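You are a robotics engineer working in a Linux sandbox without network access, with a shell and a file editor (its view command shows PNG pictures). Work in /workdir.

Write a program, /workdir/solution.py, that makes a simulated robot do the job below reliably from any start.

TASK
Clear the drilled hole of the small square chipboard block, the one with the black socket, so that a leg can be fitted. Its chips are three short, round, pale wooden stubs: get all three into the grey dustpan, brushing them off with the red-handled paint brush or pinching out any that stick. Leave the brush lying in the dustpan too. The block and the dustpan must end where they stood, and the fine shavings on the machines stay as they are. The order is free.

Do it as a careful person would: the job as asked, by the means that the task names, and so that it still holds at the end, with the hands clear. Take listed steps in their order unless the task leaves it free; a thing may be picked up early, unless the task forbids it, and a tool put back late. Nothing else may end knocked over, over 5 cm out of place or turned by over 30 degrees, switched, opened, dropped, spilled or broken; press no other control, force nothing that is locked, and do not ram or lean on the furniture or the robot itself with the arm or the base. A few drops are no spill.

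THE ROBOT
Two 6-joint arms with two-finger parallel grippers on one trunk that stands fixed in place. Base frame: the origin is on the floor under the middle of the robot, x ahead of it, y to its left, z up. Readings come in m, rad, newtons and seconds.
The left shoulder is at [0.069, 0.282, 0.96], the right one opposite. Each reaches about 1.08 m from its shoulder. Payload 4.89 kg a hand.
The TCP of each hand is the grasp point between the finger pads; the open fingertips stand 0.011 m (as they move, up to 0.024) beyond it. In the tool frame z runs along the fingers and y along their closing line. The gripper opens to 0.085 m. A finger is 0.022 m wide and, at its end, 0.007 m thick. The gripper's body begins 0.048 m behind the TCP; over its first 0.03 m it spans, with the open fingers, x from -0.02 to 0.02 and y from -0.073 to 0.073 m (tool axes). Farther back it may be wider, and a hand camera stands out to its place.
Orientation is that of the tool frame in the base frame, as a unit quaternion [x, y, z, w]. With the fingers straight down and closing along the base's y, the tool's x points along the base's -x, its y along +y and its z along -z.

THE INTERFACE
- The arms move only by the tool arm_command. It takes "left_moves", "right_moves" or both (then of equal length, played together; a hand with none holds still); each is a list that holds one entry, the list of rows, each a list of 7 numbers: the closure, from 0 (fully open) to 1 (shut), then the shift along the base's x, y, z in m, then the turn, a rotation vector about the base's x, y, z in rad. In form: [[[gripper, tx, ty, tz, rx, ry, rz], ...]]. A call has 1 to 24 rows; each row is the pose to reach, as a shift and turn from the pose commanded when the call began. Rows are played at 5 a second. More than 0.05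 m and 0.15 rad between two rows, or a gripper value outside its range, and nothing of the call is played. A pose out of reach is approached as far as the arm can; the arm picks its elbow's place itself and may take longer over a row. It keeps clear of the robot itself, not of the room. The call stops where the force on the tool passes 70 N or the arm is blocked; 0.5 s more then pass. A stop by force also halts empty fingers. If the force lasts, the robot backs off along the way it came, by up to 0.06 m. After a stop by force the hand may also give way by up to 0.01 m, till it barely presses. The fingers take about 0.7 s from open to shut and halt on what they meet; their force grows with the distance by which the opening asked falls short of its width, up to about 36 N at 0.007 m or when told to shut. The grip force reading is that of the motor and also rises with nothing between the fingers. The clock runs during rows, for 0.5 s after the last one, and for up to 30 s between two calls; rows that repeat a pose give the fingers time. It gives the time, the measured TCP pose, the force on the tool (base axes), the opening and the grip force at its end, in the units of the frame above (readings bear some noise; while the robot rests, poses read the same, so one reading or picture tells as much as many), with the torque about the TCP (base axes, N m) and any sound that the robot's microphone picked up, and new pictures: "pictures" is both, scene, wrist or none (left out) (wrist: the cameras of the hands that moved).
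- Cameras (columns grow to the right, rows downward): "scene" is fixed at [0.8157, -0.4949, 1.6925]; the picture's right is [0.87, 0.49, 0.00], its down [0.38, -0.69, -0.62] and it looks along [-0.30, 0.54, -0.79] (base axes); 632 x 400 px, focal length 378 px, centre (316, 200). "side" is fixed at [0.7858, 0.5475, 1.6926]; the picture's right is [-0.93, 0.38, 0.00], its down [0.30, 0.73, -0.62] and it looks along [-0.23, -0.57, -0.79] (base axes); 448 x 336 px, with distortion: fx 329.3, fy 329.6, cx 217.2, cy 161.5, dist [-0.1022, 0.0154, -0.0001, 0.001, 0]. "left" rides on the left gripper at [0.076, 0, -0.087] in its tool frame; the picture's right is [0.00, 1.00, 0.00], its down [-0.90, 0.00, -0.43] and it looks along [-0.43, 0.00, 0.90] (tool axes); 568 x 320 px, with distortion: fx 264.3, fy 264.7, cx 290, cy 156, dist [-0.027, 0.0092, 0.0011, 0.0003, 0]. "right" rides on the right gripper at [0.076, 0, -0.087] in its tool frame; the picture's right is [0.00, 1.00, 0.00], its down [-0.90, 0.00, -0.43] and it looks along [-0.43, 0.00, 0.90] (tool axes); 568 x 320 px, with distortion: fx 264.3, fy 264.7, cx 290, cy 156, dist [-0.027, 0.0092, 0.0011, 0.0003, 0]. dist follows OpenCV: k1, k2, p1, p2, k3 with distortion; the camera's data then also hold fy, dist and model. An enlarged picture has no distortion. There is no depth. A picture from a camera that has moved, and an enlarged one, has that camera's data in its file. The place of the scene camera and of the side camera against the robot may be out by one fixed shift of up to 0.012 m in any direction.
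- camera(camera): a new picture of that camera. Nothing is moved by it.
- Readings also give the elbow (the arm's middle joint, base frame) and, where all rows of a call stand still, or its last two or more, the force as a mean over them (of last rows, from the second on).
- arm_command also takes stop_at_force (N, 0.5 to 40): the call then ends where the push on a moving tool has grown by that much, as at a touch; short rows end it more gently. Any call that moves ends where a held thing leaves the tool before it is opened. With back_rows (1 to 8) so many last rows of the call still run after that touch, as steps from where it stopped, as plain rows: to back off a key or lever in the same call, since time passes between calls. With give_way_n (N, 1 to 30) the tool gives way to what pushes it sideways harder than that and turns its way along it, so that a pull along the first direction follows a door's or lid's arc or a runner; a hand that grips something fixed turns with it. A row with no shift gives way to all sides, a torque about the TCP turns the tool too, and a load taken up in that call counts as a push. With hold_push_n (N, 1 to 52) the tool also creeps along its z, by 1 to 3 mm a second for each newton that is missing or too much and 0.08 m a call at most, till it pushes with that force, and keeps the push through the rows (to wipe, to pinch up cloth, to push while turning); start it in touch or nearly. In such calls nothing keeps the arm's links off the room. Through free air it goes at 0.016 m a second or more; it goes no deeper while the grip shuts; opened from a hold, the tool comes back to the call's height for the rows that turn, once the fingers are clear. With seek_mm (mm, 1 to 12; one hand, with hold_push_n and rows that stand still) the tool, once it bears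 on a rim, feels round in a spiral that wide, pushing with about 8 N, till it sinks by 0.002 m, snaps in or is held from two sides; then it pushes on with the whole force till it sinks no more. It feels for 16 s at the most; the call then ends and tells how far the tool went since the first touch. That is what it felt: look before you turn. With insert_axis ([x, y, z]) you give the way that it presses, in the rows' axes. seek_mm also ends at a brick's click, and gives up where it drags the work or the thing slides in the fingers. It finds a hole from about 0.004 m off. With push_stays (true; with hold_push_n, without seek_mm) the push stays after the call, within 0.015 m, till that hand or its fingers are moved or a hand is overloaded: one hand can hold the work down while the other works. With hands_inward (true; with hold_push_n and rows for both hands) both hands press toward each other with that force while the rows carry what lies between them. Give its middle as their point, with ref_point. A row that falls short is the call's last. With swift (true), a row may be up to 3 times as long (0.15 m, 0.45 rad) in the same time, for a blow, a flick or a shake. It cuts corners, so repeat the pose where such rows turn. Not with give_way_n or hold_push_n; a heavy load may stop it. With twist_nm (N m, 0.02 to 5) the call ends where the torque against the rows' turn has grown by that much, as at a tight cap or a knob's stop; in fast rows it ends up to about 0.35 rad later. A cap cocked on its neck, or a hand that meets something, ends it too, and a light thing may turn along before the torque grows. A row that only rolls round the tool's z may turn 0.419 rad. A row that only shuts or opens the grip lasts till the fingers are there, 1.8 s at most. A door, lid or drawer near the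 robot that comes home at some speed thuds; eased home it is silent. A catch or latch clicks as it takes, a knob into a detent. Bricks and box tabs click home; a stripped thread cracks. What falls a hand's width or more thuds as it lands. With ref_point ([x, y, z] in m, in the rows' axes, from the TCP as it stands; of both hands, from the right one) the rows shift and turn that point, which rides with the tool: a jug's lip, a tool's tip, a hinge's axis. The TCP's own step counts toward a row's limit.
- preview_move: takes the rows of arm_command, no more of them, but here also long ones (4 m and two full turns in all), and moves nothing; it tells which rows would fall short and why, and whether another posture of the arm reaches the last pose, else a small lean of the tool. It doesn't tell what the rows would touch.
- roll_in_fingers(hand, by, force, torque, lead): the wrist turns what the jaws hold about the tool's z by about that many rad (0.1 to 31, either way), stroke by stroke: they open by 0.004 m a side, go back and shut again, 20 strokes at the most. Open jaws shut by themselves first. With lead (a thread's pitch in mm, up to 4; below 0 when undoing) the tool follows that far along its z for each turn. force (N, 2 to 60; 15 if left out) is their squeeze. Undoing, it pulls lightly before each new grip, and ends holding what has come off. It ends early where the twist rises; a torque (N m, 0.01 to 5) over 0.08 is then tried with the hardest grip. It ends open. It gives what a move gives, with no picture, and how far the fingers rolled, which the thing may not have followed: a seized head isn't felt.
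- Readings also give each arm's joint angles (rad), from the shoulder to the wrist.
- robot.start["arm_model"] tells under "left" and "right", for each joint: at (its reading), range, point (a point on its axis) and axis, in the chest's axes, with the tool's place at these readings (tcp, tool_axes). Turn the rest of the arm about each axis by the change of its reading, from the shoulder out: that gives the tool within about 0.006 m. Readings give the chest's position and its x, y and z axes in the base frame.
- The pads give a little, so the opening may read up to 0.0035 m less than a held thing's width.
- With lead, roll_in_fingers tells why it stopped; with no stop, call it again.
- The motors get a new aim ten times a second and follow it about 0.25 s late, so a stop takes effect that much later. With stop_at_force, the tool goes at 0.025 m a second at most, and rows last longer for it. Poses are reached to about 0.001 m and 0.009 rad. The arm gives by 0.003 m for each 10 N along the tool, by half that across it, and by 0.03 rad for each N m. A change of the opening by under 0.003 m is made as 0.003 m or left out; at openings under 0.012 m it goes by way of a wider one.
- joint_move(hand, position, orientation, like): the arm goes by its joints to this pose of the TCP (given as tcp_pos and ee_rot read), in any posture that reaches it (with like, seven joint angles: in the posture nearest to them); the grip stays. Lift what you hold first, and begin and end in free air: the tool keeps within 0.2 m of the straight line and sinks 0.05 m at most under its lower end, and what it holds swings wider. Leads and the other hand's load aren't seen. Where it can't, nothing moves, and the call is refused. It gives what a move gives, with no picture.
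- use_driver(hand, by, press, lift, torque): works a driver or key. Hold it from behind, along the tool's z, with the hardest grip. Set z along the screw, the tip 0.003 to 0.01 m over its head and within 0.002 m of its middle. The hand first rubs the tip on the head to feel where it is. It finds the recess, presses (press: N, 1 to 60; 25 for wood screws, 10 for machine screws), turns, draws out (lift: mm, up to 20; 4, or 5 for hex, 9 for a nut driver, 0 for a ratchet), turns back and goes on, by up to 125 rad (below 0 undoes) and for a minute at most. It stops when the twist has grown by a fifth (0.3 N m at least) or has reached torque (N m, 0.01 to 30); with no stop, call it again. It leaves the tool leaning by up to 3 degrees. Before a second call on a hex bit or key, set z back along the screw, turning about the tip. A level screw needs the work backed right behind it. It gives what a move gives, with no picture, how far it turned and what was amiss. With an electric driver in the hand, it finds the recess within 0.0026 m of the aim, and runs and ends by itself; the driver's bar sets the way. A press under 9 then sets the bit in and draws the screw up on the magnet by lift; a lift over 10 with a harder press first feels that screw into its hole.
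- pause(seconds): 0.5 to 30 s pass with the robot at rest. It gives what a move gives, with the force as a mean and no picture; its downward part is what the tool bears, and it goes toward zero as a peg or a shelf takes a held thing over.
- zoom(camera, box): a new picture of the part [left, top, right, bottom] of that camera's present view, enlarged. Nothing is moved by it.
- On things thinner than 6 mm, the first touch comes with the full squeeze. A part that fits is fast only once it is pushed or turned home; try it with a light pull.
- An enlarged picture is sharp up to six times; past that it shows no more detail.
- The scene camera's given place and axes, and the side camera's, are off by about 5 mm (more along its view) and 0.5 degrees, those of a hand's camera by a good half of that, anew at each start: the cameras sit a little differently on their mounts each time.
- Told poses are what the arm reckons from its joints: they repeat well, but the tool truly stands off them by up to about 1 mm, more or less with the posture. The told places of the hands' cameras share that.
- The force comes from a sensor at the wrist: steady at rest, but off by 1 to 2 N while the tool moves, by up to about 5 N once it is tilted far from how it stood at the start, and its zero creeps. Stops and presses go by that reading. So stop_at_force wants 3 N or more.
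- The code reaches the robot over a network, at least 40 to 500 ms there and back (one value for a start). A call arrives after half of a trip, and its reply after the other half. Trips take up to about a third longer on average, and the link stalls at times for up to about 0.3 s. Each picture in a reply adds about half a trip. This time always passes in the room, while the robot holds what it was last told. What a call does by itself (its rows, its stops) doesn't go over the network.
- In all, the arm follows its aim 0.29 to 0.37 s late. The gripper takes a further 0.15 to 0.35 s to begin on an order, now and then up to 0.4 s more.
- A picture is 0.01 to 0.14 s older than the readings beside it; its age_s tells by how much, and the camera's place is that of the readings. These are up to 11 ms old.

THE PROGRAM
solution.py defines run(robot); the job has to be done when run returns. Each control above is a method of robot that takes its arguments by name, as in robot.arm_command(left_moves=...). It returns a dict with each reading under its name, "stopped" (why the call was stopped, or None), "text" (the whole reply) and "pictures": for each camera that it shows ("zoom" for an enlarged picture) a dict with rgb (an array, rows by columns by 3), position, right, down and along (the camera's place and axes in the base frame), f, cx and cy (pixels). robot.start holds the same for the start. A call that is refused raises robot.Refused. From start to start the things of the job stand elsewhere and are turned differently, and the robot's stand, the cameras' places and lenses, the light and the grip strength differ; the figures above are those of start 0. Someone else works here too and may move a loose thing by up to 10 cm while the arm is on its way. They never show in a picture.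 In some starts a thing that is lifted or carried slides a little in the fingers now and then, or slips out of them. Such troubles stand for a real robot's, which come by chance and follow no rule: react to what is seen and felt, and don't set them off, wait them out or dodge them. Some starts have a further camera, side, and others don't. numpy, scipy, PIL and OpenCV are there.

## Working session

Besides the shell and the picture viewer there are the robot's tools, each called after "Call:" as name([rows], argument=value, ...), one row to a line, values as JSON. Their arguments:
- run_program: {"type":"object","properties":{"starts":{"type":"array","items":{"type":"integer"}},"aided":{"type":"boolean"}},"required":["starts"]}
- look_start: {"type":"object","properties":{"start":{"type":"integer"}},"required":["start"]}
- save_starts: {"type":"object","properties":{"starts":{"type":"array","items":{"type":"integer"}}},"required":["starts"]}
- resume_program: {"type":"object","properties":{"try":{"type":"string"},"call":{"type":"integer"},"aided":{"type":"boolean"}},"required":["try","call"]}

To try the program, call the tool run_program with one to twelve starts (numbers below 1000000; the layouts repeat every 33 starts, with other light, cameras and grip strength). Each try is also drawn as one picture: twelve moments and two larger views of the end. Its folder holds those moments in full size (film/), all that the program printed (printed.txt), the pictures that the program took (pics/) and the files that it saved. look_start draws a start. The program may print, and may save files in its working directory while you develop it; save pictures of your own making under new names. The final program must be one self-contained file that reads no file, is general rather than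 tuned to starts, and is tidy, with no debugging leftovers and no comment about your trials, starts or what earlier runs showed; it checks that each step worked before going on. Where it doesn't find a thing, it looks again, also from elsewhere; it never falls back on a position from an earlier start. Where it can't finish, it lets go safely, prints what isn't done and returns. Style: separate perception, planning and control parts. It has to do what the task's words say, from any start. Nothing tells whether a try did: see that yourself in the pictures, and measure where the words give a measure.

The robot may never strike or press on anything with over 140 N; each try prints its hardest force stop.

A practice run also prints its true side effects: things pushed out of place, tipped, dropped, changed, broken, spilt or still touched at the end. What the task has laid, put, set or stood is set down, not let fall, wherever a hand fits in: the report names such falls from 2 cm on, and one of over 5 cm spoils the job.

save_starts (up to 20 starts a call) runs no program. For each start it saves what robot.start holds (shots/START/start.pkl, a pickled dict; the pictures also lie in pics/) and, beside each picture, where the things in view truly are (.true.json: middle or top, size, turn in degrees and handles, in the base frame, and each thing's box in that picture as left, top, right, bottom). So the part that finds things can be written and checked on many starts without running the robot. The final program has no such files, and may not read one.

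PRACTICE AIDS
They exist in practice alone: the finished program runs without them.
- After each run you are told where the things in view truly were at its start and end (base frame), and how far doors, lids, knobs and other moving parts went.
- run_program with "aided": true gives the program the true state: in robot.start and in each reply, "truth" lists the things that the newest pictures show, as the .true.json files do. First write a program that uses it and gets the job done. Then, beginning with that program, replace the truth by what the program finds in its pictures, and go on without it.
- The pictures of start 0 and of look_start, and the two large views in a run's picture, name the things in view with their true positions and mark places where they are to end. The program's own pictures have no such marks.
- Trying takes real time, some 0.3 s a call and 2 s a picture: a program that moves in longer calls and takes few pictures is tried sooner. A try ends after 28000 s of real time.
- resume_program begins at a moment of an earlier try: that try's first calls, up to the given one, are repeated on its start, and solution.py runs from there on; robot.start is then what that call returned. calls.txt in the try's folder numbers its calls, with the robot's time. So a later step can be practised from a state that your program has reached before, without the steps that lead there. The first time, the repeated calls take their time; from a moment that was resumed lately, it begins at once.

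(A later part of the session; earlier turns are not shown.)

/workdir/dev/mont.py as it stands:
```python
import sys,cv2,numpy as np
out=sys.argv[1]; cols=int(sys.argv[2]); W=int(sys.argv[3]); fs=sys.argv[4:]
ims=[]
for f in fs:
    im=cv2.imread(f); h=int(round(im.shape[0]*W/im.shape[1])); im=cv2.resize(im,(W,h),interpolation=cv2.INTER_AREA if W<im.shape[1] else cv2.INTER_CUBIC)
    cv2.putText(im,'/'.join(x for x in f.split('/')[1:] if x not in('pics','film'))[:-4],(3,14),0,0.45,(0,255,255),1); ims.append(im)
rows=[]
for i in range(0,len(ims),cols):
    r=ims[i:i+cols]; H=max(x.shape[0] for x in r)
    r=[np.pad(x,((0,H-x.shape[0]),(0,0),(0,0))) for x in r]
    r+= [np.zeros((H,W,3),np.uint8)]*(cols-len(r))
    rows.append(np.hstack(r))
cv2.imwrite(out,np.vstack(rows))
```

Call:
run_program(starts=[324,325,326,327,328,329,330,331,332,334,335,336])

```text
start 324: the program ran to its end; ended at 644 s after 267 calls; force stops 0; side effects: none; picture: runs/040_start324/film.png
truly, at the start (base frame, m): wooden dowel middle [0.72, 0.238, 0.939], turned -90.0 degrees; dustpan top [0.67, -0.072, 0.905], turned -90.0 degrees; wooden dowel middle [0.72, 0.198, 0.923], turned -90.0 degrees; wooden dowel middle [0.68, 0.238, 0.923], turned -90.0 degrees; oil brush middle [0.748, -0.329, 0.908], turned -175.0 degrees; leg socket middle [0.72, 0.238, 0.925], slid to 0.0 (shut 0.0, open 0.012); leg block middle [0.72, 0.238, 0.909], turned -90.0 degrees; dustpan middle [0.67, -0.034, 0.932], turned -90.0 degrees
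truly, at the end (base frame, m): wooden dowel middle [0.696, -0.038, 0.908], turned 89.0 degrees; dustpan top [0.669, -0.071, 0.905], turned -90.0 degrees; wooden dowel middle [0.632, -0.123, 0.909], turned 138.0 degrees; wooden dowel middle [0.751, -0.068, 0.909], turned 90.0 degrees; oil brush middle [0.677, -0.098, 0.912], turned -36.0 degrees; pine filler strip middle [0.615, -0.482, 0.909], turned -93.0 degrees
truly, parts that move: leg socket slides from 0 (shut) to 12 (open) mm: 0 at the start, 0 to 0 on the way, 0 at the end; hinge borer switch turns from 0 (shut) to 50 (open) degrees: -0 at the start, -0 to -0 on the way, -0 at the end; arbor press ram slides from 0 (shut) to 68 (open) mm: -0 at the start, -0 to -0 on the way, -0 at the end; cup bit turns from 0 (shut) to 360 (open) degrees: 0 at the start, 0 to 0 on the way, 0 at the end; sanding disc turns from 0 (shut) to 360 (open) degrees: 0 at the start, 0 to 0 on the way, 0 at the end; arbor press lever turns from 0 (shut) to 70 (open) degrees: -0 at the start, -0 to -0 on the way, -0 at the end; disc sander switch turns from 0 (shut) to 50 (open) degrees: -0 at the start, -0 to -0 on the way, -0 at the end
Setback: the thing is not where it was seen.
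Setback: the left hand lost what it held.
Setback: the fingers did not get a grip.
Setback: the fingers did not get a grip.
Setback: the left hand lost what it held.
Setback: the left hand lost what it held.
The stubs and the brush lie in the dustpan.

start 325: the program ran to its end; ended at 317 s after 128 calls; force stops 0; side effects: none; picture: runs/040_start325/film.png
truly, at the start (base frame, m): wooden dowel middle [0.72, 0.347, 0.939], turned -90.0 degrees; dustpan top [0.67, 0.037, 0.905], turned -90.0 degrees; wooden dowel middle [0.72, 0.307, 0.923], turned -90.0 degrees; wooden dowel middle [0.68, 0.347, 0.923], turned -90.0 degrees; oil brush middle [0.654, -0.17, 0.908], turned -3.0 degrees; dustpan middle [0.67, 0.075, 0.932], turned -90.0 degrees; pine filler strip middle [0.615, -0.373, 0.909], turned -93.0 degrees; leg socket middle [0.72, 0.347, 0.925], slid to 0.0 (shut 0.0, open 0.012); arbor press ram middle [0.93, 0.0, 1.102], slid to -0.0 (shut 0.0, open 0.068); arbor press lever middle [0.911, -0.054, 1.315], turned to -0.0 degrees (shut 0.0, open 70.0); leg block middle [0.72, 0.347, 0.909], turned -90.0 degrees
truly, at the end (base frame, m): wooden dowel middle [0.582, 0.046, 0.909], turned 114.0 degrees; dustpan top [0.669, 0.038, 0.905], turned -90.0 degrees; wooden dowel middle [0.671, 0.07, 0.908], turned 90.0 degrees; wooden dowel middle [0.64, 0.046, 0.909], turned 110.0 degrees; oil brush middle [0.666, 0.012, 0.912], turned -140.0 degrees; pine filler strip middle [0.615, -0.373, 0.909], turned -93.0 degrees; leg socket middle [0.72, 0.347, 0.925], slid to 0.0 (shut 0.0, open 0.012)
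truly, parts that move: leg socket slides from 0 (shut) to 12 (open) mm: 0 at the start, 0 to 0 on the way, 0 at the end; arbor press ram slides from 0 (shut) to 68 (open) mm: -0 at the start, -0 to -0 on the way, -0 at the end; arbor press lever turns from 0 (shut) to 70 (open) degrees: -0 at the start, -0 to -0 on the way, -0 at the end; hinge borer switch turns from 0 (shut) to 50 (open) degrees: -0 at the start, -0 to -0 on the way, -0 at the end; cup bit turns from 0 (shut) to 360 (open) degrees: 0 at the start, 0 to 0 on the way, 0 at the end; sanding disc turns from 0 (shut) to 360 (open) degrees: 0 at the start, 0 to 0 on the way, 0 at the end; disc sander switch turns from 0 (shut) to 50 (open) degrees: -0 at the start, -0 to -0 on the way, -0 at the end
The stubs and the brush lie in the dustpan.

start 326: the program ran to its end; ended at 398 s after 151 calls; force stops 0; side effects: none; picture: runs/040_start326/film.png
truly, at the start (base frame, m): wooden dowel middle [0.82, 0.322, 0.939], turned -90.0 degrees; dustpan top [0.77, 0.012, 0.905], turned -90.0 degrees; wooden dowel middle [0.82, 0.282, 0.923], turned -90.0 degrees; wooden dowel middle [0.78, 0.322, 0.923], turned -90.0 degrees; oil brush middle [0.913, -0.207, 0.908], turned 175.0 degrees; dustpan middle [0.77, 0.05, 0.932], turned -90.0 degrees; pine filler strip middle [0.715, -0.398, 0.909], turned -93.0 degrees
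truly, at the end (base frame, m): dustpan top [0.766, 0.01, 0.905], turned -89.0 degrees; wooden dowel middle [0.692, 0.011, 0.909], turned 47.0 degrees; wooden dowel middle [0.74, 0.025, 0.909], turned 95.0 degrees; oil brush middle [0.764, -0.017, 0.912], turned -139.0 degrees; pine filler strip middle [0.715, -0.398, 0.909], turned -93.0 degrees
truly, parts that move: leg socket slides from 0 (shut) to 12 (open) mm: 0 at the start, 0 to 0 on the way, 0 at the end; hinge borer switch turns from 0 (shut) to 50 (open) degrees: -0 at the start, -0 to -0 on the way, -0 at the end; hinge borer lever turns from 0 (shut) to 45 (open) degrees: -0 at the start, -0 to -0 on the way, -0 at the end; cup bit turns from 0 (shut) to 360 (open) degrees: 0 at the start, 0 to 0 on the way, 0 at the end; hinge borer head slides from 0 (shut) to 75 (open) mm: -0 at the start, -0 to -0 on the way, -0 at the end; arbor press ram slides from 0 (shut) to 68 (open) mm: -0 at the start, -0 to -0 on the way, -0 at the end; sanding disc turns from 0 (shut) to 360 (open) degrees: 0 at the start, 0 to 0 on the way, 0 at the end; arbor press lever turns from 0 (shut) to 70 (open) degrees: -0 at the start, -0 to -0 on the way, -0 at the end
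The stubs and the brush lie in the dustpan.

start 327: the program ran to its end; ended at 388 s after 172 calls; force stops 0; side effects: none; picture: runs/040_start327/film.png
truly, at the start (base frame, m): wooden dowel middle [0.82, 0.313, 0.939], turned -90.0 degrees; dustpan top [0.77, 0.003, 0.905], turned -90.0 degrees; wooden dowel middle [0.82, 0.273, 0.923], turned -90.0 degrees; wooden dowel middle [0.78, 0.313, 0.923], turned -90.0 degrees; oil brush middle [0.851, -0.221, 0.908], turned 11.0 degrees; leg socket middle [0.82, 0.313, 0.925], slid to 0.0 (shut 0.0, open 0.012); leg block middle [0.82, 0.313, 0.909], turned -90.0 degrees; dustpan middle [0.77, 0.041, 0.932], turned -90.0 degrees
truly, at the end (base frame, m): wooden dowel middle [0.67, 0.015, 0.909], turned 83.0 degrees; dustpan top [0.769, 0.002, 0.905], turned -90.0 degrees; wooden dowel middle [0.722, 0.005, 0.909], turned 46.0 degrees; wooden dowel middle [0.749, 0.058, 0.908], turned 100.0 degrees; oil brush middle [0.768, -0.023, 0.912], turned -139.0 degrees
truly, parts that move: leg socket slides from 0 (shut) to 12 (open) mm: 0 at the start, 0 to 0 on the way, 0 at the end; hinge borer switch turns from 0 (shut) to 50 (open) degrees: -0 at the start, -0 to -0 on the way, -0 at the end; cup bit turns from 0 (shut) to 360 (open) degrees: 0 at the start, 0 to 0 on the way, 0 at the end; arbor press ram slides from 0 (shut) to 68 (open) mm: -0 at the start, -0 to -0 on the way, -0 at the end; hinge borer head slides from 0 (shut) to 75 (open) mm: -0 at the start, -0 to -0 on the way, -0 at the end; sanding disc turns from 0 (shut) to 360 (open) degrees: 0 at the start, 0 to 0 on the way, 0 at the end; arbor press lever turns from 0 (shut) to 70 (open) degrees: -0 at the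 start, -0 to -0 on the way, -0 at the end; disc sander switch turns from 0 (shut) to 50 (open) degrees: -0 at the start, -0 to -0 on the way, -0 at the end
Setback: the thing is not where it was seen.
The stubs and the brush lie in the dustpan.

start 328: the program ran to its end; ended at 309 s after 130 calls; force stops 0; side effects: none; picture: runs/040_start328/film.png
truly, at the start (base frame, m): wooden dowel middle [0.77, 0.396, 0.939], turned -90.0 degrees; dustpan top [0.72, 0.086, 0.905], turned -90.0 degrees; wooden dowel middle [0.77, 0.356, 0.923], turned -90.0 degrees; wooden dowel middle [0.73, 0.396, 0.923], turned -90.0 degrees; oil brush middle [0.935, -0.21, 0.908], turned -171.0 degrees
truly, at the end (base frame, m): wooden dowel middle [0.681, 0.087, 0.909], turned 0.0 degrees; dustpan top [0.719, 0.088, 0.905], turned -90.0 degrees; wooden dowel middle [0.775, 0.047, 0.909], turned 47.0 degrees; wooden dowel middle [0.709, 0.105, 0.908], turned 90.0 degrees; oil brush middle [0.718, 0.061, 0.912], turned -140.0 degrees
truly, parts that move: leg socket slides from 0 (shut) to 12 (open) mm: 0 at the start, 0 to 0 on the way, 0 at the end; hinge borer lever turns from 0 (shut) to 45 (open) degrees: -0 at the start, -0 to -0 on the way, -0 at the end; hinge borer switch turns from 0 (shut) to 50 (open) degrees: -0 at the start, -0 to -0 on the way, -0 at the end; cup bit turns from 0 (shut) to 360 (open) degrees: 0 at the start, 0 to 0 on the way, 0 at the end; hinge borer head slides from 0 (shut) to 75 (open) mm: -0 at the start, -0 to -0 on the way, -0 at the end; arbor press ram slides from 0 (shut) to 68 (open) mm: -0 at the start, -0 to -0 on the way, -0 at the end; sanding disc turns from 0 (shut) to 360 (open) degrees: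 0 at the start, 0 to 0 on the way, 0 at the end; arbor press lever turns from 0 (shut) to 70 (open) degrees: -0 at the start, -0 to -0 on the way, -0 at the end
The stubs and the brush lie in the dustpan.

start 329: the program ran to its end; ended at 289 s after 128 calls; force stops 0; side effects: none; picture: runs/040_start329/film.png
truly, at the start (base frame, m): wooden dowel middle [0.77, 0.36, 0.939], turned -90.0 degrees; dustpan top [0.72, 0.05, 0.905], turned -90.0 degrees; wooden dowel middle [0.77, 0.32, 0.923], turned -90.0 degrees; wooden dowel middle [0.73, 0.36, 0.923], turned -90.0 degrees; oil brush middle [0.712, -0.133, 0.908], turned -4.0 degrees; dustpan middle [0.72, 0.088, 0.932], turned -90.0 degrees; pine filler strip middle [0.665, -0.36, 0.909], turned -93.0 degrees
truly, at the end (base frame, m): wooden dowel middle [0.669, 0.067, 0.908], turned 110.0 degrees; dustpan top [0.719, 0.049, 0.905], turned -90.0 degrees; wooden dowel middle [0.772, 0.008, 0.909], turned 46.0 degrees; wooden dowel middle [0.689, 0.067, 0.909], turned 93.0 degrees; oil brush middle [0.715, 0.022, 0.912], turned -141.0 degrees; pine filler strip middle [0.665, -0.36, 0.909], turned -93.0 degrees
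truly, parts that move: leg socket slides from 0 (shut) to 12 (open) mm: 0 at the start, 0 to 0 on the way, 0 at the end; hinge borer lever turns from 0 (shut) to 45 (open) degrees: -0 at the start, -0 to -0 on the way, -0 at the end; hinge borer switch turns from 0 (shut) to 50 (open) degrees: -0 at the start, -0 to -0 on the way, -0 at the end; cup bit turns from 0 (shut) to 360 (open) degrees: 0 at the start, 0 to 0 on the way, 0 at the end; arbor press ram slides from 0 (shut) to 68 (open) mm: -0 at the start, -0 to -0 on the way, -0 at the end; sanding disc turns from 0 (shut) to 360 (open) degrees: 0 at the start, 0 to 0 on the way, 0 at the end; arbor press lever turns from 0 (shut) to 70 (open) degrees: -0 at the start, -0 to -0 on the way, -0 at the end; disc sander switch turns from 0 (shut) to 50 (open) degrees: -0 at the start, -0 to -0 on the way, -0 at the end
The stubs and the brush lie in the dustpan.

start 330: the program ran to its end; ended at 324 s after 128 calls; force stops 0; side effects: none; picture: runs/040_start330/film.png
truly, at the start (base frame, m): wooden dowel middle [0.72, 0.314, 0.939], turned -90.0 degrees; dustpan top [0.67, 0.004, 0.905], turned -90.0 degrees; wooden dowel middle [0.72, 0.274, 0.923], turned -90.0 degrees; wooden dowel middle [0.68, 0.314, 0.923], turned -90.0 degrees; oil brush middle [0.677, -0.247, 0.908], turned 3.0 degrees; dustpan middle [0.67, 0.042, 0.932], turned -90.0 degrees; pine filler strip middle [0.615, -0.406, 0.909], turned -93.0 degrees; leg socket middle [0.72, 0.314, 0.925], slid to 0.0 (shut 0.0, open 0.012); arbor press lever middle [0.911, -0.155, 1.315], turned to -0.0 degrees (shut 0.0, open 70.0); arbor press ram middle [0.93, -0.1, 1.102], slid to -0.0 (shut 0.0, open 0.068);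 leg block middle [0.72, 0.314, 0.909], turned -90.0 degrees
truly, at the end (base frame, m): wooden dowel middle [0.596, -0.032, 0.909], turned -125.0 degrees; dustpan top [0.669, 0.001, 0.905], turned -90.0 degrees; wooden dowel middle [0.695, 0.035, 0.908], turned 90.0 degrees; wooden dowel middle [0.658, 0.018, 0.909], turned 98.0 degrees; oil brush middle [0.67, -0.035, 0.913], turned -151.0 degrees; pine filler strip middle [0.615, -0.406, 0.909], turned -93.0 degrees
truly, parts that move: leg socket slides from 0 (shut) to 12 (open) mm: 0 at the start, 0 to 0 on the way, 0 at the end; arbor press lever turns from 0 (shut) to 70 (open) degrees: -0 at the start, -0 to -0 on the way, -0 at the end; arbor press ram slides from 0 (shut) to 68 (open) mm: -0 at the start, -0 to -0 on the way, -0 at the end; hinge borer lever turns from 0 (shut) to 45 (open) degrees: -0 at the start, -0 to -0 on the way, -0 at the end; hinge borer switch turns from 0 (shut) to 50 (open) degrees: -0 at the start, -0 to -0 on the way, -0 at the end; hinge borer head slides from 0 (shut) to 75 (open) mm: -0 at the start, -0 to -0 on the way, -0 at the end; cup bit turns from 0 (shut) to 360 (open) degrees: 0 at the start, 0 to 0 on the way, 0 at the end; sanding disc turns from 0 (shut) to 360 (open) degrees: 0 at the start, 0 to 0 on the way, 0 at the end
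The stubs and the brush lie in the dustpan.

start 331: the program ran to its end; ended at 610 s after 265 calls; force stops 0; side effects: none; picture: runs/040_start331/film.png
truly, at the start (base frame, m): wooden dowel middle [0.77, 0.335, 0.939], turned -90.0 degrees; dustpan top [0.72, 0.025, 0.905], turned -90.0 degrees; wooden dowel middle [0.77, 0.295, 0.923], turned -90.0 degrees; wooden dowel middle [0.73, 0.335, 0.923], turned -90.0 degrees; oil brush middle [0.731, -0.198, 0.908], turned 175.0 degrees; leg socket middle [0.77, 0.335, 0.925], slid to 0.0 (shut 0.0, open 0.012); leg block middle [0.77, 0.335, 0.909], turned -90.0 degrees; hinge borer switch middle [0.982, 0.55, 0.994], turned to -0.0 degrees (shut 0.0, open 50.0)
truly, at the end (base frame, m): wooden dowel middle [0.707, 0.09, 0.908], turned 162.0 degrees; dustpan top [0.721, 0.024, 0.905], turned -90.0 degrees; wooden dowel middle [0.696, 0.057, 0.908], turned 90.0 degrees; wooden dowel middle [0.684, -0.032, 0.909], turned 158.0 degrees; oil brush middle [0.726, -0.022, 0.913], turned -35.0 degrees; leg socket middle [0.77, 0.335, 0.925], slid to 0.0 (shut 0.0, open 0.012); leg block middle [0.77, 0.335, 0.909], turned -90.0 degrees
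truly, parts that move: leg socket slides from 0 (shut) to 12 (open) mm: 0 at the start, 0 to 0 on the way, 0 at the end; hinge borer switch turns from 0 (shut) to 50 (open) degrees: -0 at the start, -0 to -0 on the way, -0 at the end; arbor press ram slides from 0 (shut) to 68 (open) mm: -0 at the start, -0 to -0 on the way, -0 at the end; cup bit turns from 0 (shut) to 360 (open) degrees: 0 at the start, 0 to 0 on the way, 0 at the end; sanding disc turns from 0 (shut) to 360 (open) degrees: 0 at the start, 0 to 0 on the way, 0 at the end; arbor press lever turns from 0 (shut) to 70 (open) degrees: -0 at the start, -0 to -0 on the way, -0 at the end; disc sander switch turns from 0 (shut) to 50 (open) degrees: -0 at the start, -0 to -0 on the way, -0 at the end; hinge borer head slides from 0 (shut) to 75 (open) mm: -0 at the start, -0 to -0 on the way, -0 at the end
Setback: the thing is not where it was seen.
The stubs and the brush lie in the dustpan.

start 332: the program ran to its end; ended at 288 s after 129 calls; force stops 0; side effects: none; picture: runs/040_start332/film.png
truly, at the start (base frame, m): wooden dowel middle [0.82, 0.247, 0.939], turned -90.0 degrees; dustpan top [0.77, -0.063, 0.905], turned -90.0 degrees; wooden dowel middle [0.82, 0.207, 0.923], turned -90.0 degrees; wooden dowel middle [0.78, 0.247, 0.923], turned -90.0 degrees; oil brush middle [1.006, -0.272, 0.908], turned 165.0 degrees; dustpan middle [0.77, -0.025, 0.932], turned -90.0 degrees; leg socket middle [0.82, 0.247, 0.925], slid to 0.0 (shut 0.0, open 0.012); leg block middle [0.82, 0.247, 0.909], turned -90.0 degrees
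truly, at the end (base frame, m): wooden dowel middle [0.698, -0.013, 0.908], turned -109.0 degrees; dustpan top [0.766, -0.059, 0.905], turned -91.0 degrees; wooden dowel middle [0.713, -0.058, 0.909], turned 45.0 degrees; wooden dowel middle [0.742, -0.001, 0.908], turned 83.0 degrees; oil brush middle [0.764, -0.085, 0.912], turned -140.0 degrees; pine filler strip middle [0.715, -0.473, 0.909], turned -93.0 degrees
truly, parts that move: leg socket slides from 0 (shut) to 12 (open) mm: 0 at the start, 0 to 0 on the way, 0 at the end; hinge borer switch turns from 0 (shut) to 50 (open) degrees: -0 at the start, -0 to -0 on the way, -0 at the end; arbor press ram slides from 0 (shut) to 68 (open) mm: -0 at the start, -0 to -0 on the way, -0 at the end; cup bit turns from 0 (shut) to 360 (open) degrees: 0 at the start, 0 to 0 on the way, 0 at the end; arbor press lever turns from 0 (shut) to 70 (open) degrees: -0 at the start, -0 to -0 on the way, -0 at the end; sanding disc turns from 0 (shut) to 360 (open) degrees: 0 at the start, 0 to 0 on the way, 0 at the end; disc sander switch turns from 0 (shut) to 50 (open) degrees: -0 at the start, -0 to -0 on the way, -0 at the end
The stubs and the brush lie in the dustpan.

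start 334: the program ran to its end; ended at 460 s after 194 calls; force stops 0; side effects: none; picture: runs/040_start334/film.png
truly, at the start (base frame, m): wooden dowel middle [0.77, 0.226, 0.939], turned -90.0 degrees; dustpan top [0.72, -0.084, 0.905], turned -90.0 degrees; wooden dowel middle [0.77, 0.186, 0.923], turned -90.0 degrees; wooden dowel middle [0.73, 0.226, 0.923], turned -90.0 degrees; oil brush middle [0.869, -0.316, 0.908], turned 176.0 degrees; dustpan middle [0.72, -0.046, 0.932], turned -90.0 degrees; pine filler strip middle [0.665, -0.494, 0.909], turned -93.0 degrees
truly, at the end (base frame, m): wooden dowel middle [0.68, -0.022, 0.908], turned 95.0 degrees; dustpan top [0.721, -0.081, 0.905], turned -90.0 degrees; wooden dowel middle [0.746, -0.065, 0.909], turned 90.0 degrees; wooden dowel middle [0.702, -0.089, 0.909], turned 82.0 degrees; oil brush middle [0.727, -0.117, 0.918], turned -33.0 degrees; pine filler strip middle [0.665, -0.494, 0.909], turned -93.0 degrees
truly, parts that move: leg socket slides from 0 (shut) to 12 (open) mm: 0 at the start, 0 to 0 on the way, 0 at the end; hinge borer switch turns from 0 (shut) to 50 (open) degrees: -0 at the start, -0 to -0 on the way, -0 at the end; arbor press ram slides from 0 (shut) to 68 (open) mm: -0 at the start, -0 to -0 on the way, -0 at the end; cup bit turns from 0 (shut) to 360 (open) degrees: 0 at the start, 0 to 0 on the way, 0 at the end; arbor press lever turns from 0 (shut) to 70 (open) degrees: -0 at the start, -0 to -0 on the way, -0 at the end; sanding disc turns from 0 (shut) to 360 (open) degrees: 0 at the start, 0 to 0 on the way, 0 at the end; disc sander switch turns from 0 (shut) to 50 (open) degrees: -0 at the start, -0 to -0 on the way,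 -0 at the end
Setback: the thing is not where it was seen.
The stubs and the brush lie in the dustpan.

start 335: the program ran to its end; ended at 381 s after 152 calls; force stops 0; side effects: none; picture: runs/040_start335/film.png
truly, at the start (base frame, m): wooden dowel middle [0.82, 0.32, 0.939], turned -90.0 degrees; dustpan top [0.77, 0.01, 0.905], turned -90.0 degrees; wooden dowel middle [0.82, 0.28, 0.923], turned -90.0 degrees; wooden dowel middle [0.78, 0.32, 0.923], turned -90.0 degrees; oil brush middle [0.865, -0.269, 0.908], turned -164.0 degrees; pine filler strip middle [0.715, -0.4, 0.909], turned -93.0 degrees; dustpan middle [0.77, 0.048, 0.932], turned -90.0 degrees; leg socket middle [0.82, 0.32, 0.925], slid to 0.0 (shut 0.0, open 0.012); leg block middle [0.82, 0.32, 0.909], turned -90.0 degrees
truly, at the end (base frame, m): wooden dowel middle [0.69, 0.006, 0.909], turned 102.0 degrees; dustpan top [0.767, 0.009, 0.905], turned -90.0 degrees; wooden dowel middle [0.851, -0.023, 0.909], turned 43.0 degrees; wooden dowel middle [0.74, 0.023, 0.908], turned 66.0 degrees; oil brush middle [0.78, -0.025, 0.913], turned -131.0 degrees; pine filler strip middle [0.715, -0.4, 0.909], turned -93.0 degrees
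truly, parts that move: leg socket slides from 0 (shut) to 12 (open) mm: 0 at the start, 0 to 0 on the way, 0 at the end; hinge borer switch turns from 0 (shut) to 50 (open) degrees: -0 at the start, -0 to -0 on the way, -0 at the end; hinge borer lever turns from 0 (shut) to 45 (open) degrees: -0 at the start, -0 to -0 on the way, -0 at the end; cup bit turns from 0 (shut) to 360 (open) degrees: 0 at the start, 0 to 0 on the way, 0 at the end; arbor press ram slides from 0 (shut) to 68 (open) mm: -0 at the start, -0 to -0 on the way, -0 at the end; hinge borer head slides from 0 (shut) to 75 (open) mm: -0 at the start, -0 to -0 on the way, -0 at the end; sanding disc turns from 0 (shut) to 360 (open) degrees: 0 at the start, 0 to 0 on the way, 0 at the end; arbor press lever turns from 0 (shut) to 70 (open) degrees: -0 at the start, -0 to -0 on the way, -0 at the end
Setback: the thing is not where it was seen.
The stubs and the brush lie in the dustpan.

start 336: the program ran to its end; ended at 342 s after 150 calls; force stops 0; side effects: none; picture: runs/040_start336/film.png
truly, at the start (base frame, m): wooden dowel middle [0.72, 0.389, 0.939], turned -90.0 degrees; dustpan top [0.67, 0.079, 0.905], turned -90.0 degrees; wooden dowel middle [0.72, 0.349, 0.923], turned -90.0 degrees; wooden dowel middle [0.68, 0.389, 0.923], turned -90.0 degrees; oil brush middle [0.838, -0.126, 0.908], turned -179.0 degrees; dustpan middle [0.67, 0.117, 0.932], turned -90.0 degrees; pine filler strip middle [0.615, -0.331, 0.909], turned -93.0 degrees; leg socket middle [0.72, 0.389, 0.925], slid to 0.0 (shut 0.0, open 0.012); leg block middle [0.72, 0.389, 0.909], turned -90.0 degrees
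truly, at the end (base frame, m): wooden dowel middle [0.583, 0.07, 0.909], turned 52.0 degrees; dustpan top [0.667, 0.077, 0.905], turned -90.0 degrees; wooden dowel middle [0.748, 0.047, 0.909], turned 44.0 degrees; wooden dowel middle [0.634, 0.093, 0.909], turned 84.0 degrees; oil brush middle [0.672, 0.047, 0.913], turned -135.0 degrees; pine filler strip middle [0.615, -0.331, 0.909], turned -93.0 degrees; leg socket middle [0.72, 0.389, 0.925], slid to 0.0 (shut 0.0, open 0.012); leg block middle [0.72, 0.389, 0.909], turned -90.0 degrees
truly, parts that move: leg socket slides from 0 (shut) to 12 (open) mm: 0 at the start, 0 to 0 on the way, 0 at the end; hinge borer lever turns from 0 (shut) to 45 (open) degrees: -0 at the start, -0 to -0 on the way, -0 at the end; hinge borer switch turns from 0 (shut) to 50 (open) degrees: -0 at the start, -0 to -0 on the way, -0 at the end; hinge borer head slides from 0 (shut) to 75 (open) mm: -0 at the start, -0 to -0 on the way, -0 at the end; arbor press ram slides from 0 (shut) to 68 (open) mm: -0 at the start, -0 to -0 on the way, -0 at the end; sanding disc turns from 0 (shut) to 360 (open) degrees: 0 at the start, 0 to 0 on the way, 0 at the end; disc sander switch turns from 0 (shut) to 50 (open) degrees: -0 at the start, -0 to -0 on the way, -0 at the end; arbor press lever turns from 0 (shut) to 70 (open) degrees: -0 at the start, -0 to -0 on the way, -0 at the end
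Setback: the left hand lost what it held.
The stubs and the brush lie in the dustpan.
```

```bash
cd /workdir; cmp solution.py runs/040_start326/solution.py && echo same; python3 dev/mont.py /tmp/m5.png 3 480 $(for n in 326 334 331 324; do ls runs/040_start$n/pics/*_left.png | sort | tail -4 | head -3; done)
```

```text
same
```

View /tmp/m5.png

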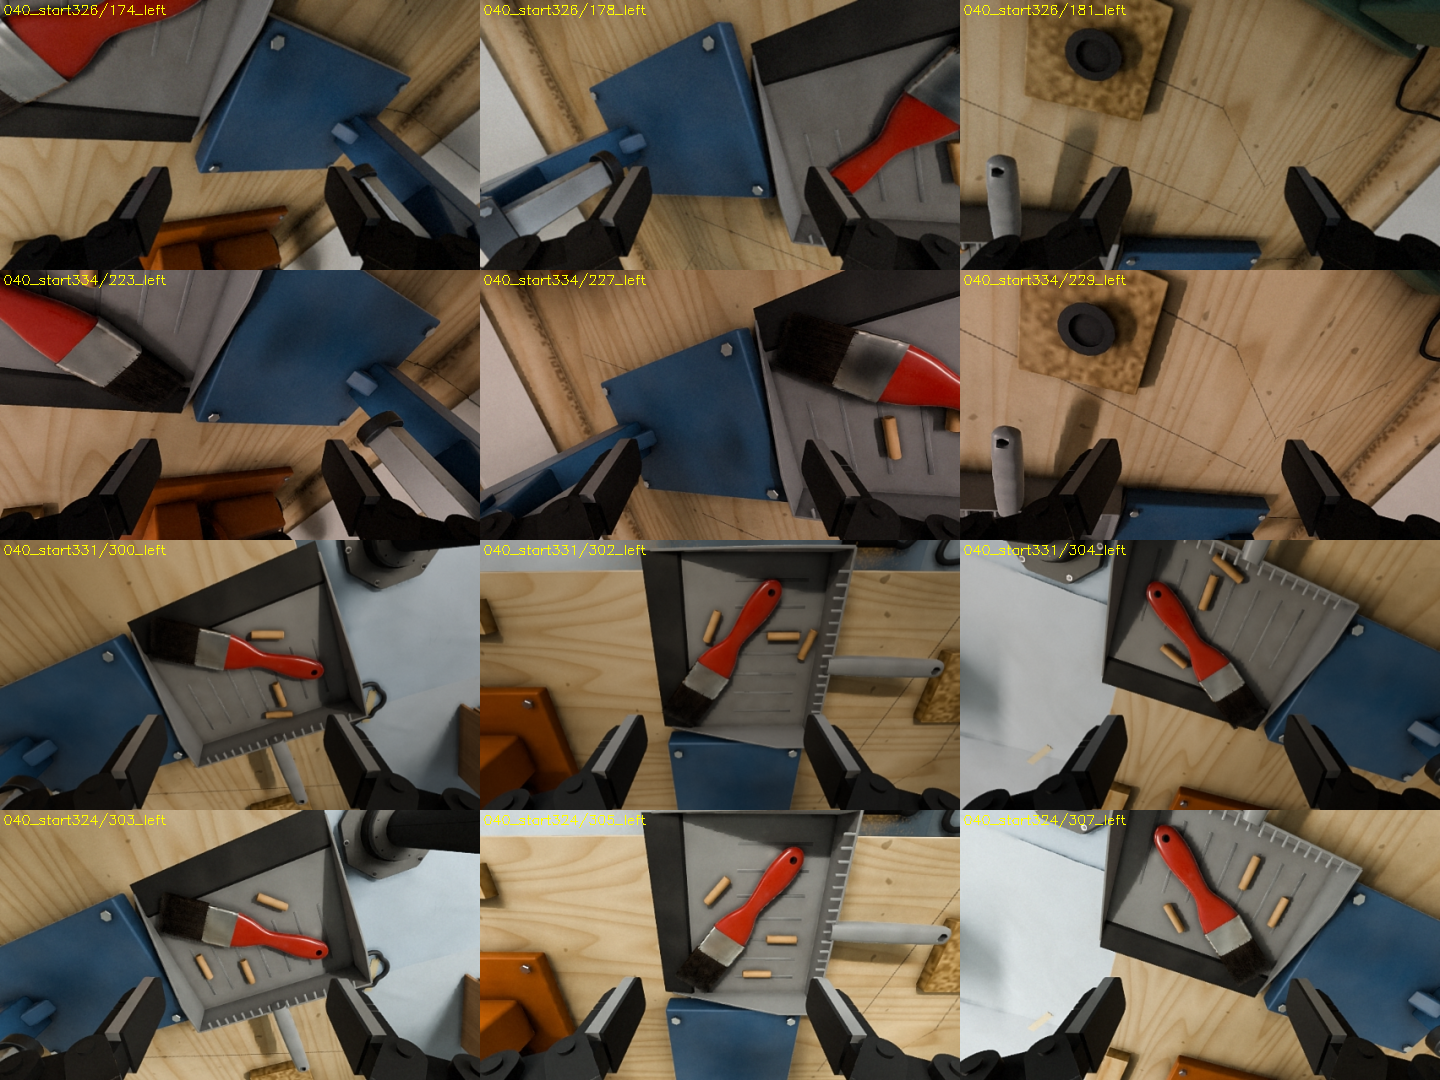

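```bash
cd /workdir; ls runs/040_start326/pics | grep png | tr '\n' ' '; python3 dev/mont.py /tmp/m6.png 3 480 $(ls runs/040_start326/pics/*_left.png | sort | tail -21 | head -12)
```

```text
000_left.png 000_right.png 000_scene.png 000_side.png 003_left.png 006_left.png 008_left.png 011_left.png 013_left.png 025_right.png 028_right.png 030_right.png 034_right.png 048_left.png 050_left.png 053_left.png 055_left.png 059_left.png 073_left.png 075_left.png 078_left.png 080_left.png 084_left.png 103_left.png 105_left.png 107_left.png 110_left.png 112_left.png 115_left.png 118_left.png 130_left.png 132_left.png 134_left.png 136_left.png 140_left.png 152_left.png 154_left.png 156_left.png 158_left.png 161_left.png 163_left.png 165_left.png 168_left.png 170_left.png 172_left.png 174_left.png 178_left.png 181_left.png 184_left.png 
```

View /tmp/m6.png

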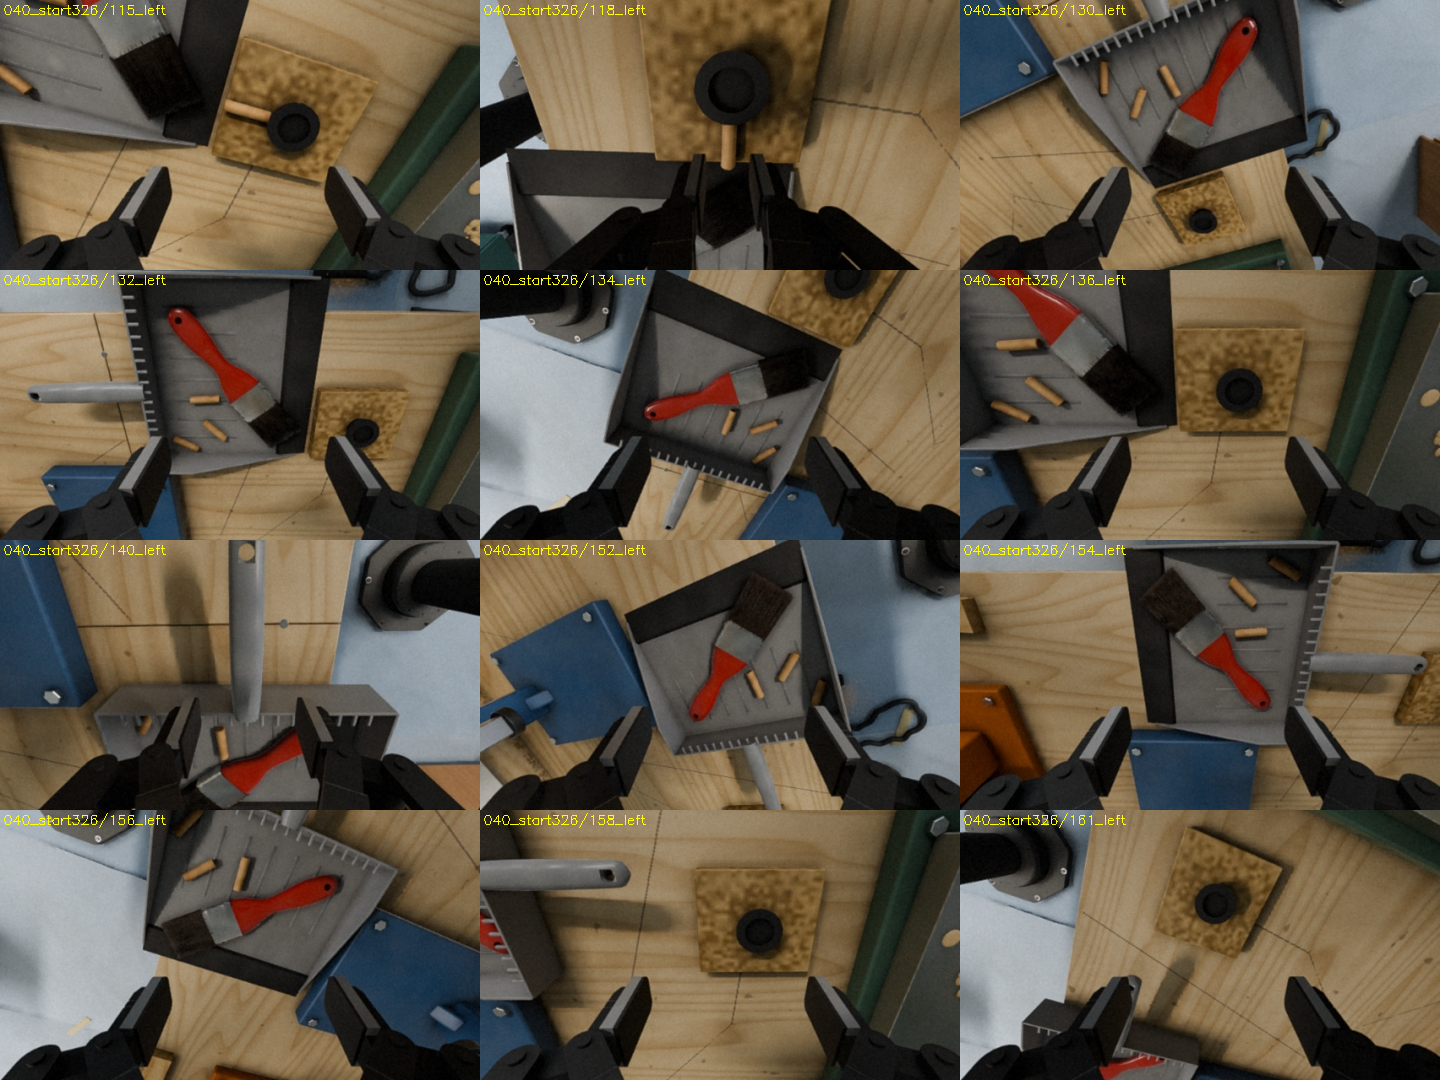

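```bash
cd /workdir; ls runs/040_start331/pics | grep left.png | cut -c1-3 | tr '\n' ' '; echo; awk '{print $1,$2,substr($4,1,3)}' runs/040_start331/calls.txt | awk '$3=="cam"{printf "%s@%d ",$1,$2}'; python3 dev/mont.py /tmp/m7.png 5 300 $(ls runs/040_start331/pics/*_left.png | sort | tail -n +18 | awk 'NR%2==0' | head -30)
```

```text
000 003 006 008 011 013 047 050 052 055 059 073 076 078 080 084 108 110 112 114 117 119 122 124 126 129 131 133 136 138 141 143 146 156 159 161 163 165 168 170 172 175 177 179 181 184 186 191 203 205 207 209 211 213 216 218 220 222 224 227 229 231 234 239 241 243 245 247 249 252 254 256 258 260 262 265 267 270 280 282 284 286 289 300 302 304 306 
3@3 5@8 7@11 9@14 11@17 20@39 22@43 24@45 27@55 37@74 39@77 41@79 43@82 46@91 56@119 58@122 60@125 62@127 65@140 85@183 87@186 89@188 91@191 93@198 95@202 97@209 99@214 101@218 103@223 105@227 107@233 109@239 111@244 113@253 115@256 118@264 127@281 129@284 131@286 133@289 135@295 137@300 139@307 141@311 143@316 145@320 147@325 149@331 151@337 153@342 157@359 168@378 170@381 172@383 174@386 176@393 178@398 180@406 182@411 184@415 186@420 188@424 190@430 192@435 194@439 197@451 201@456 203@459 205@462 207@464 209@471 211@476 213@484 215@489 217@493 219@498 221@502 223@508 225@514 227@518 230@532 239@547 241@549 243@552 245@554 248@564 258@594 260@597 262@600 264@602 
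```

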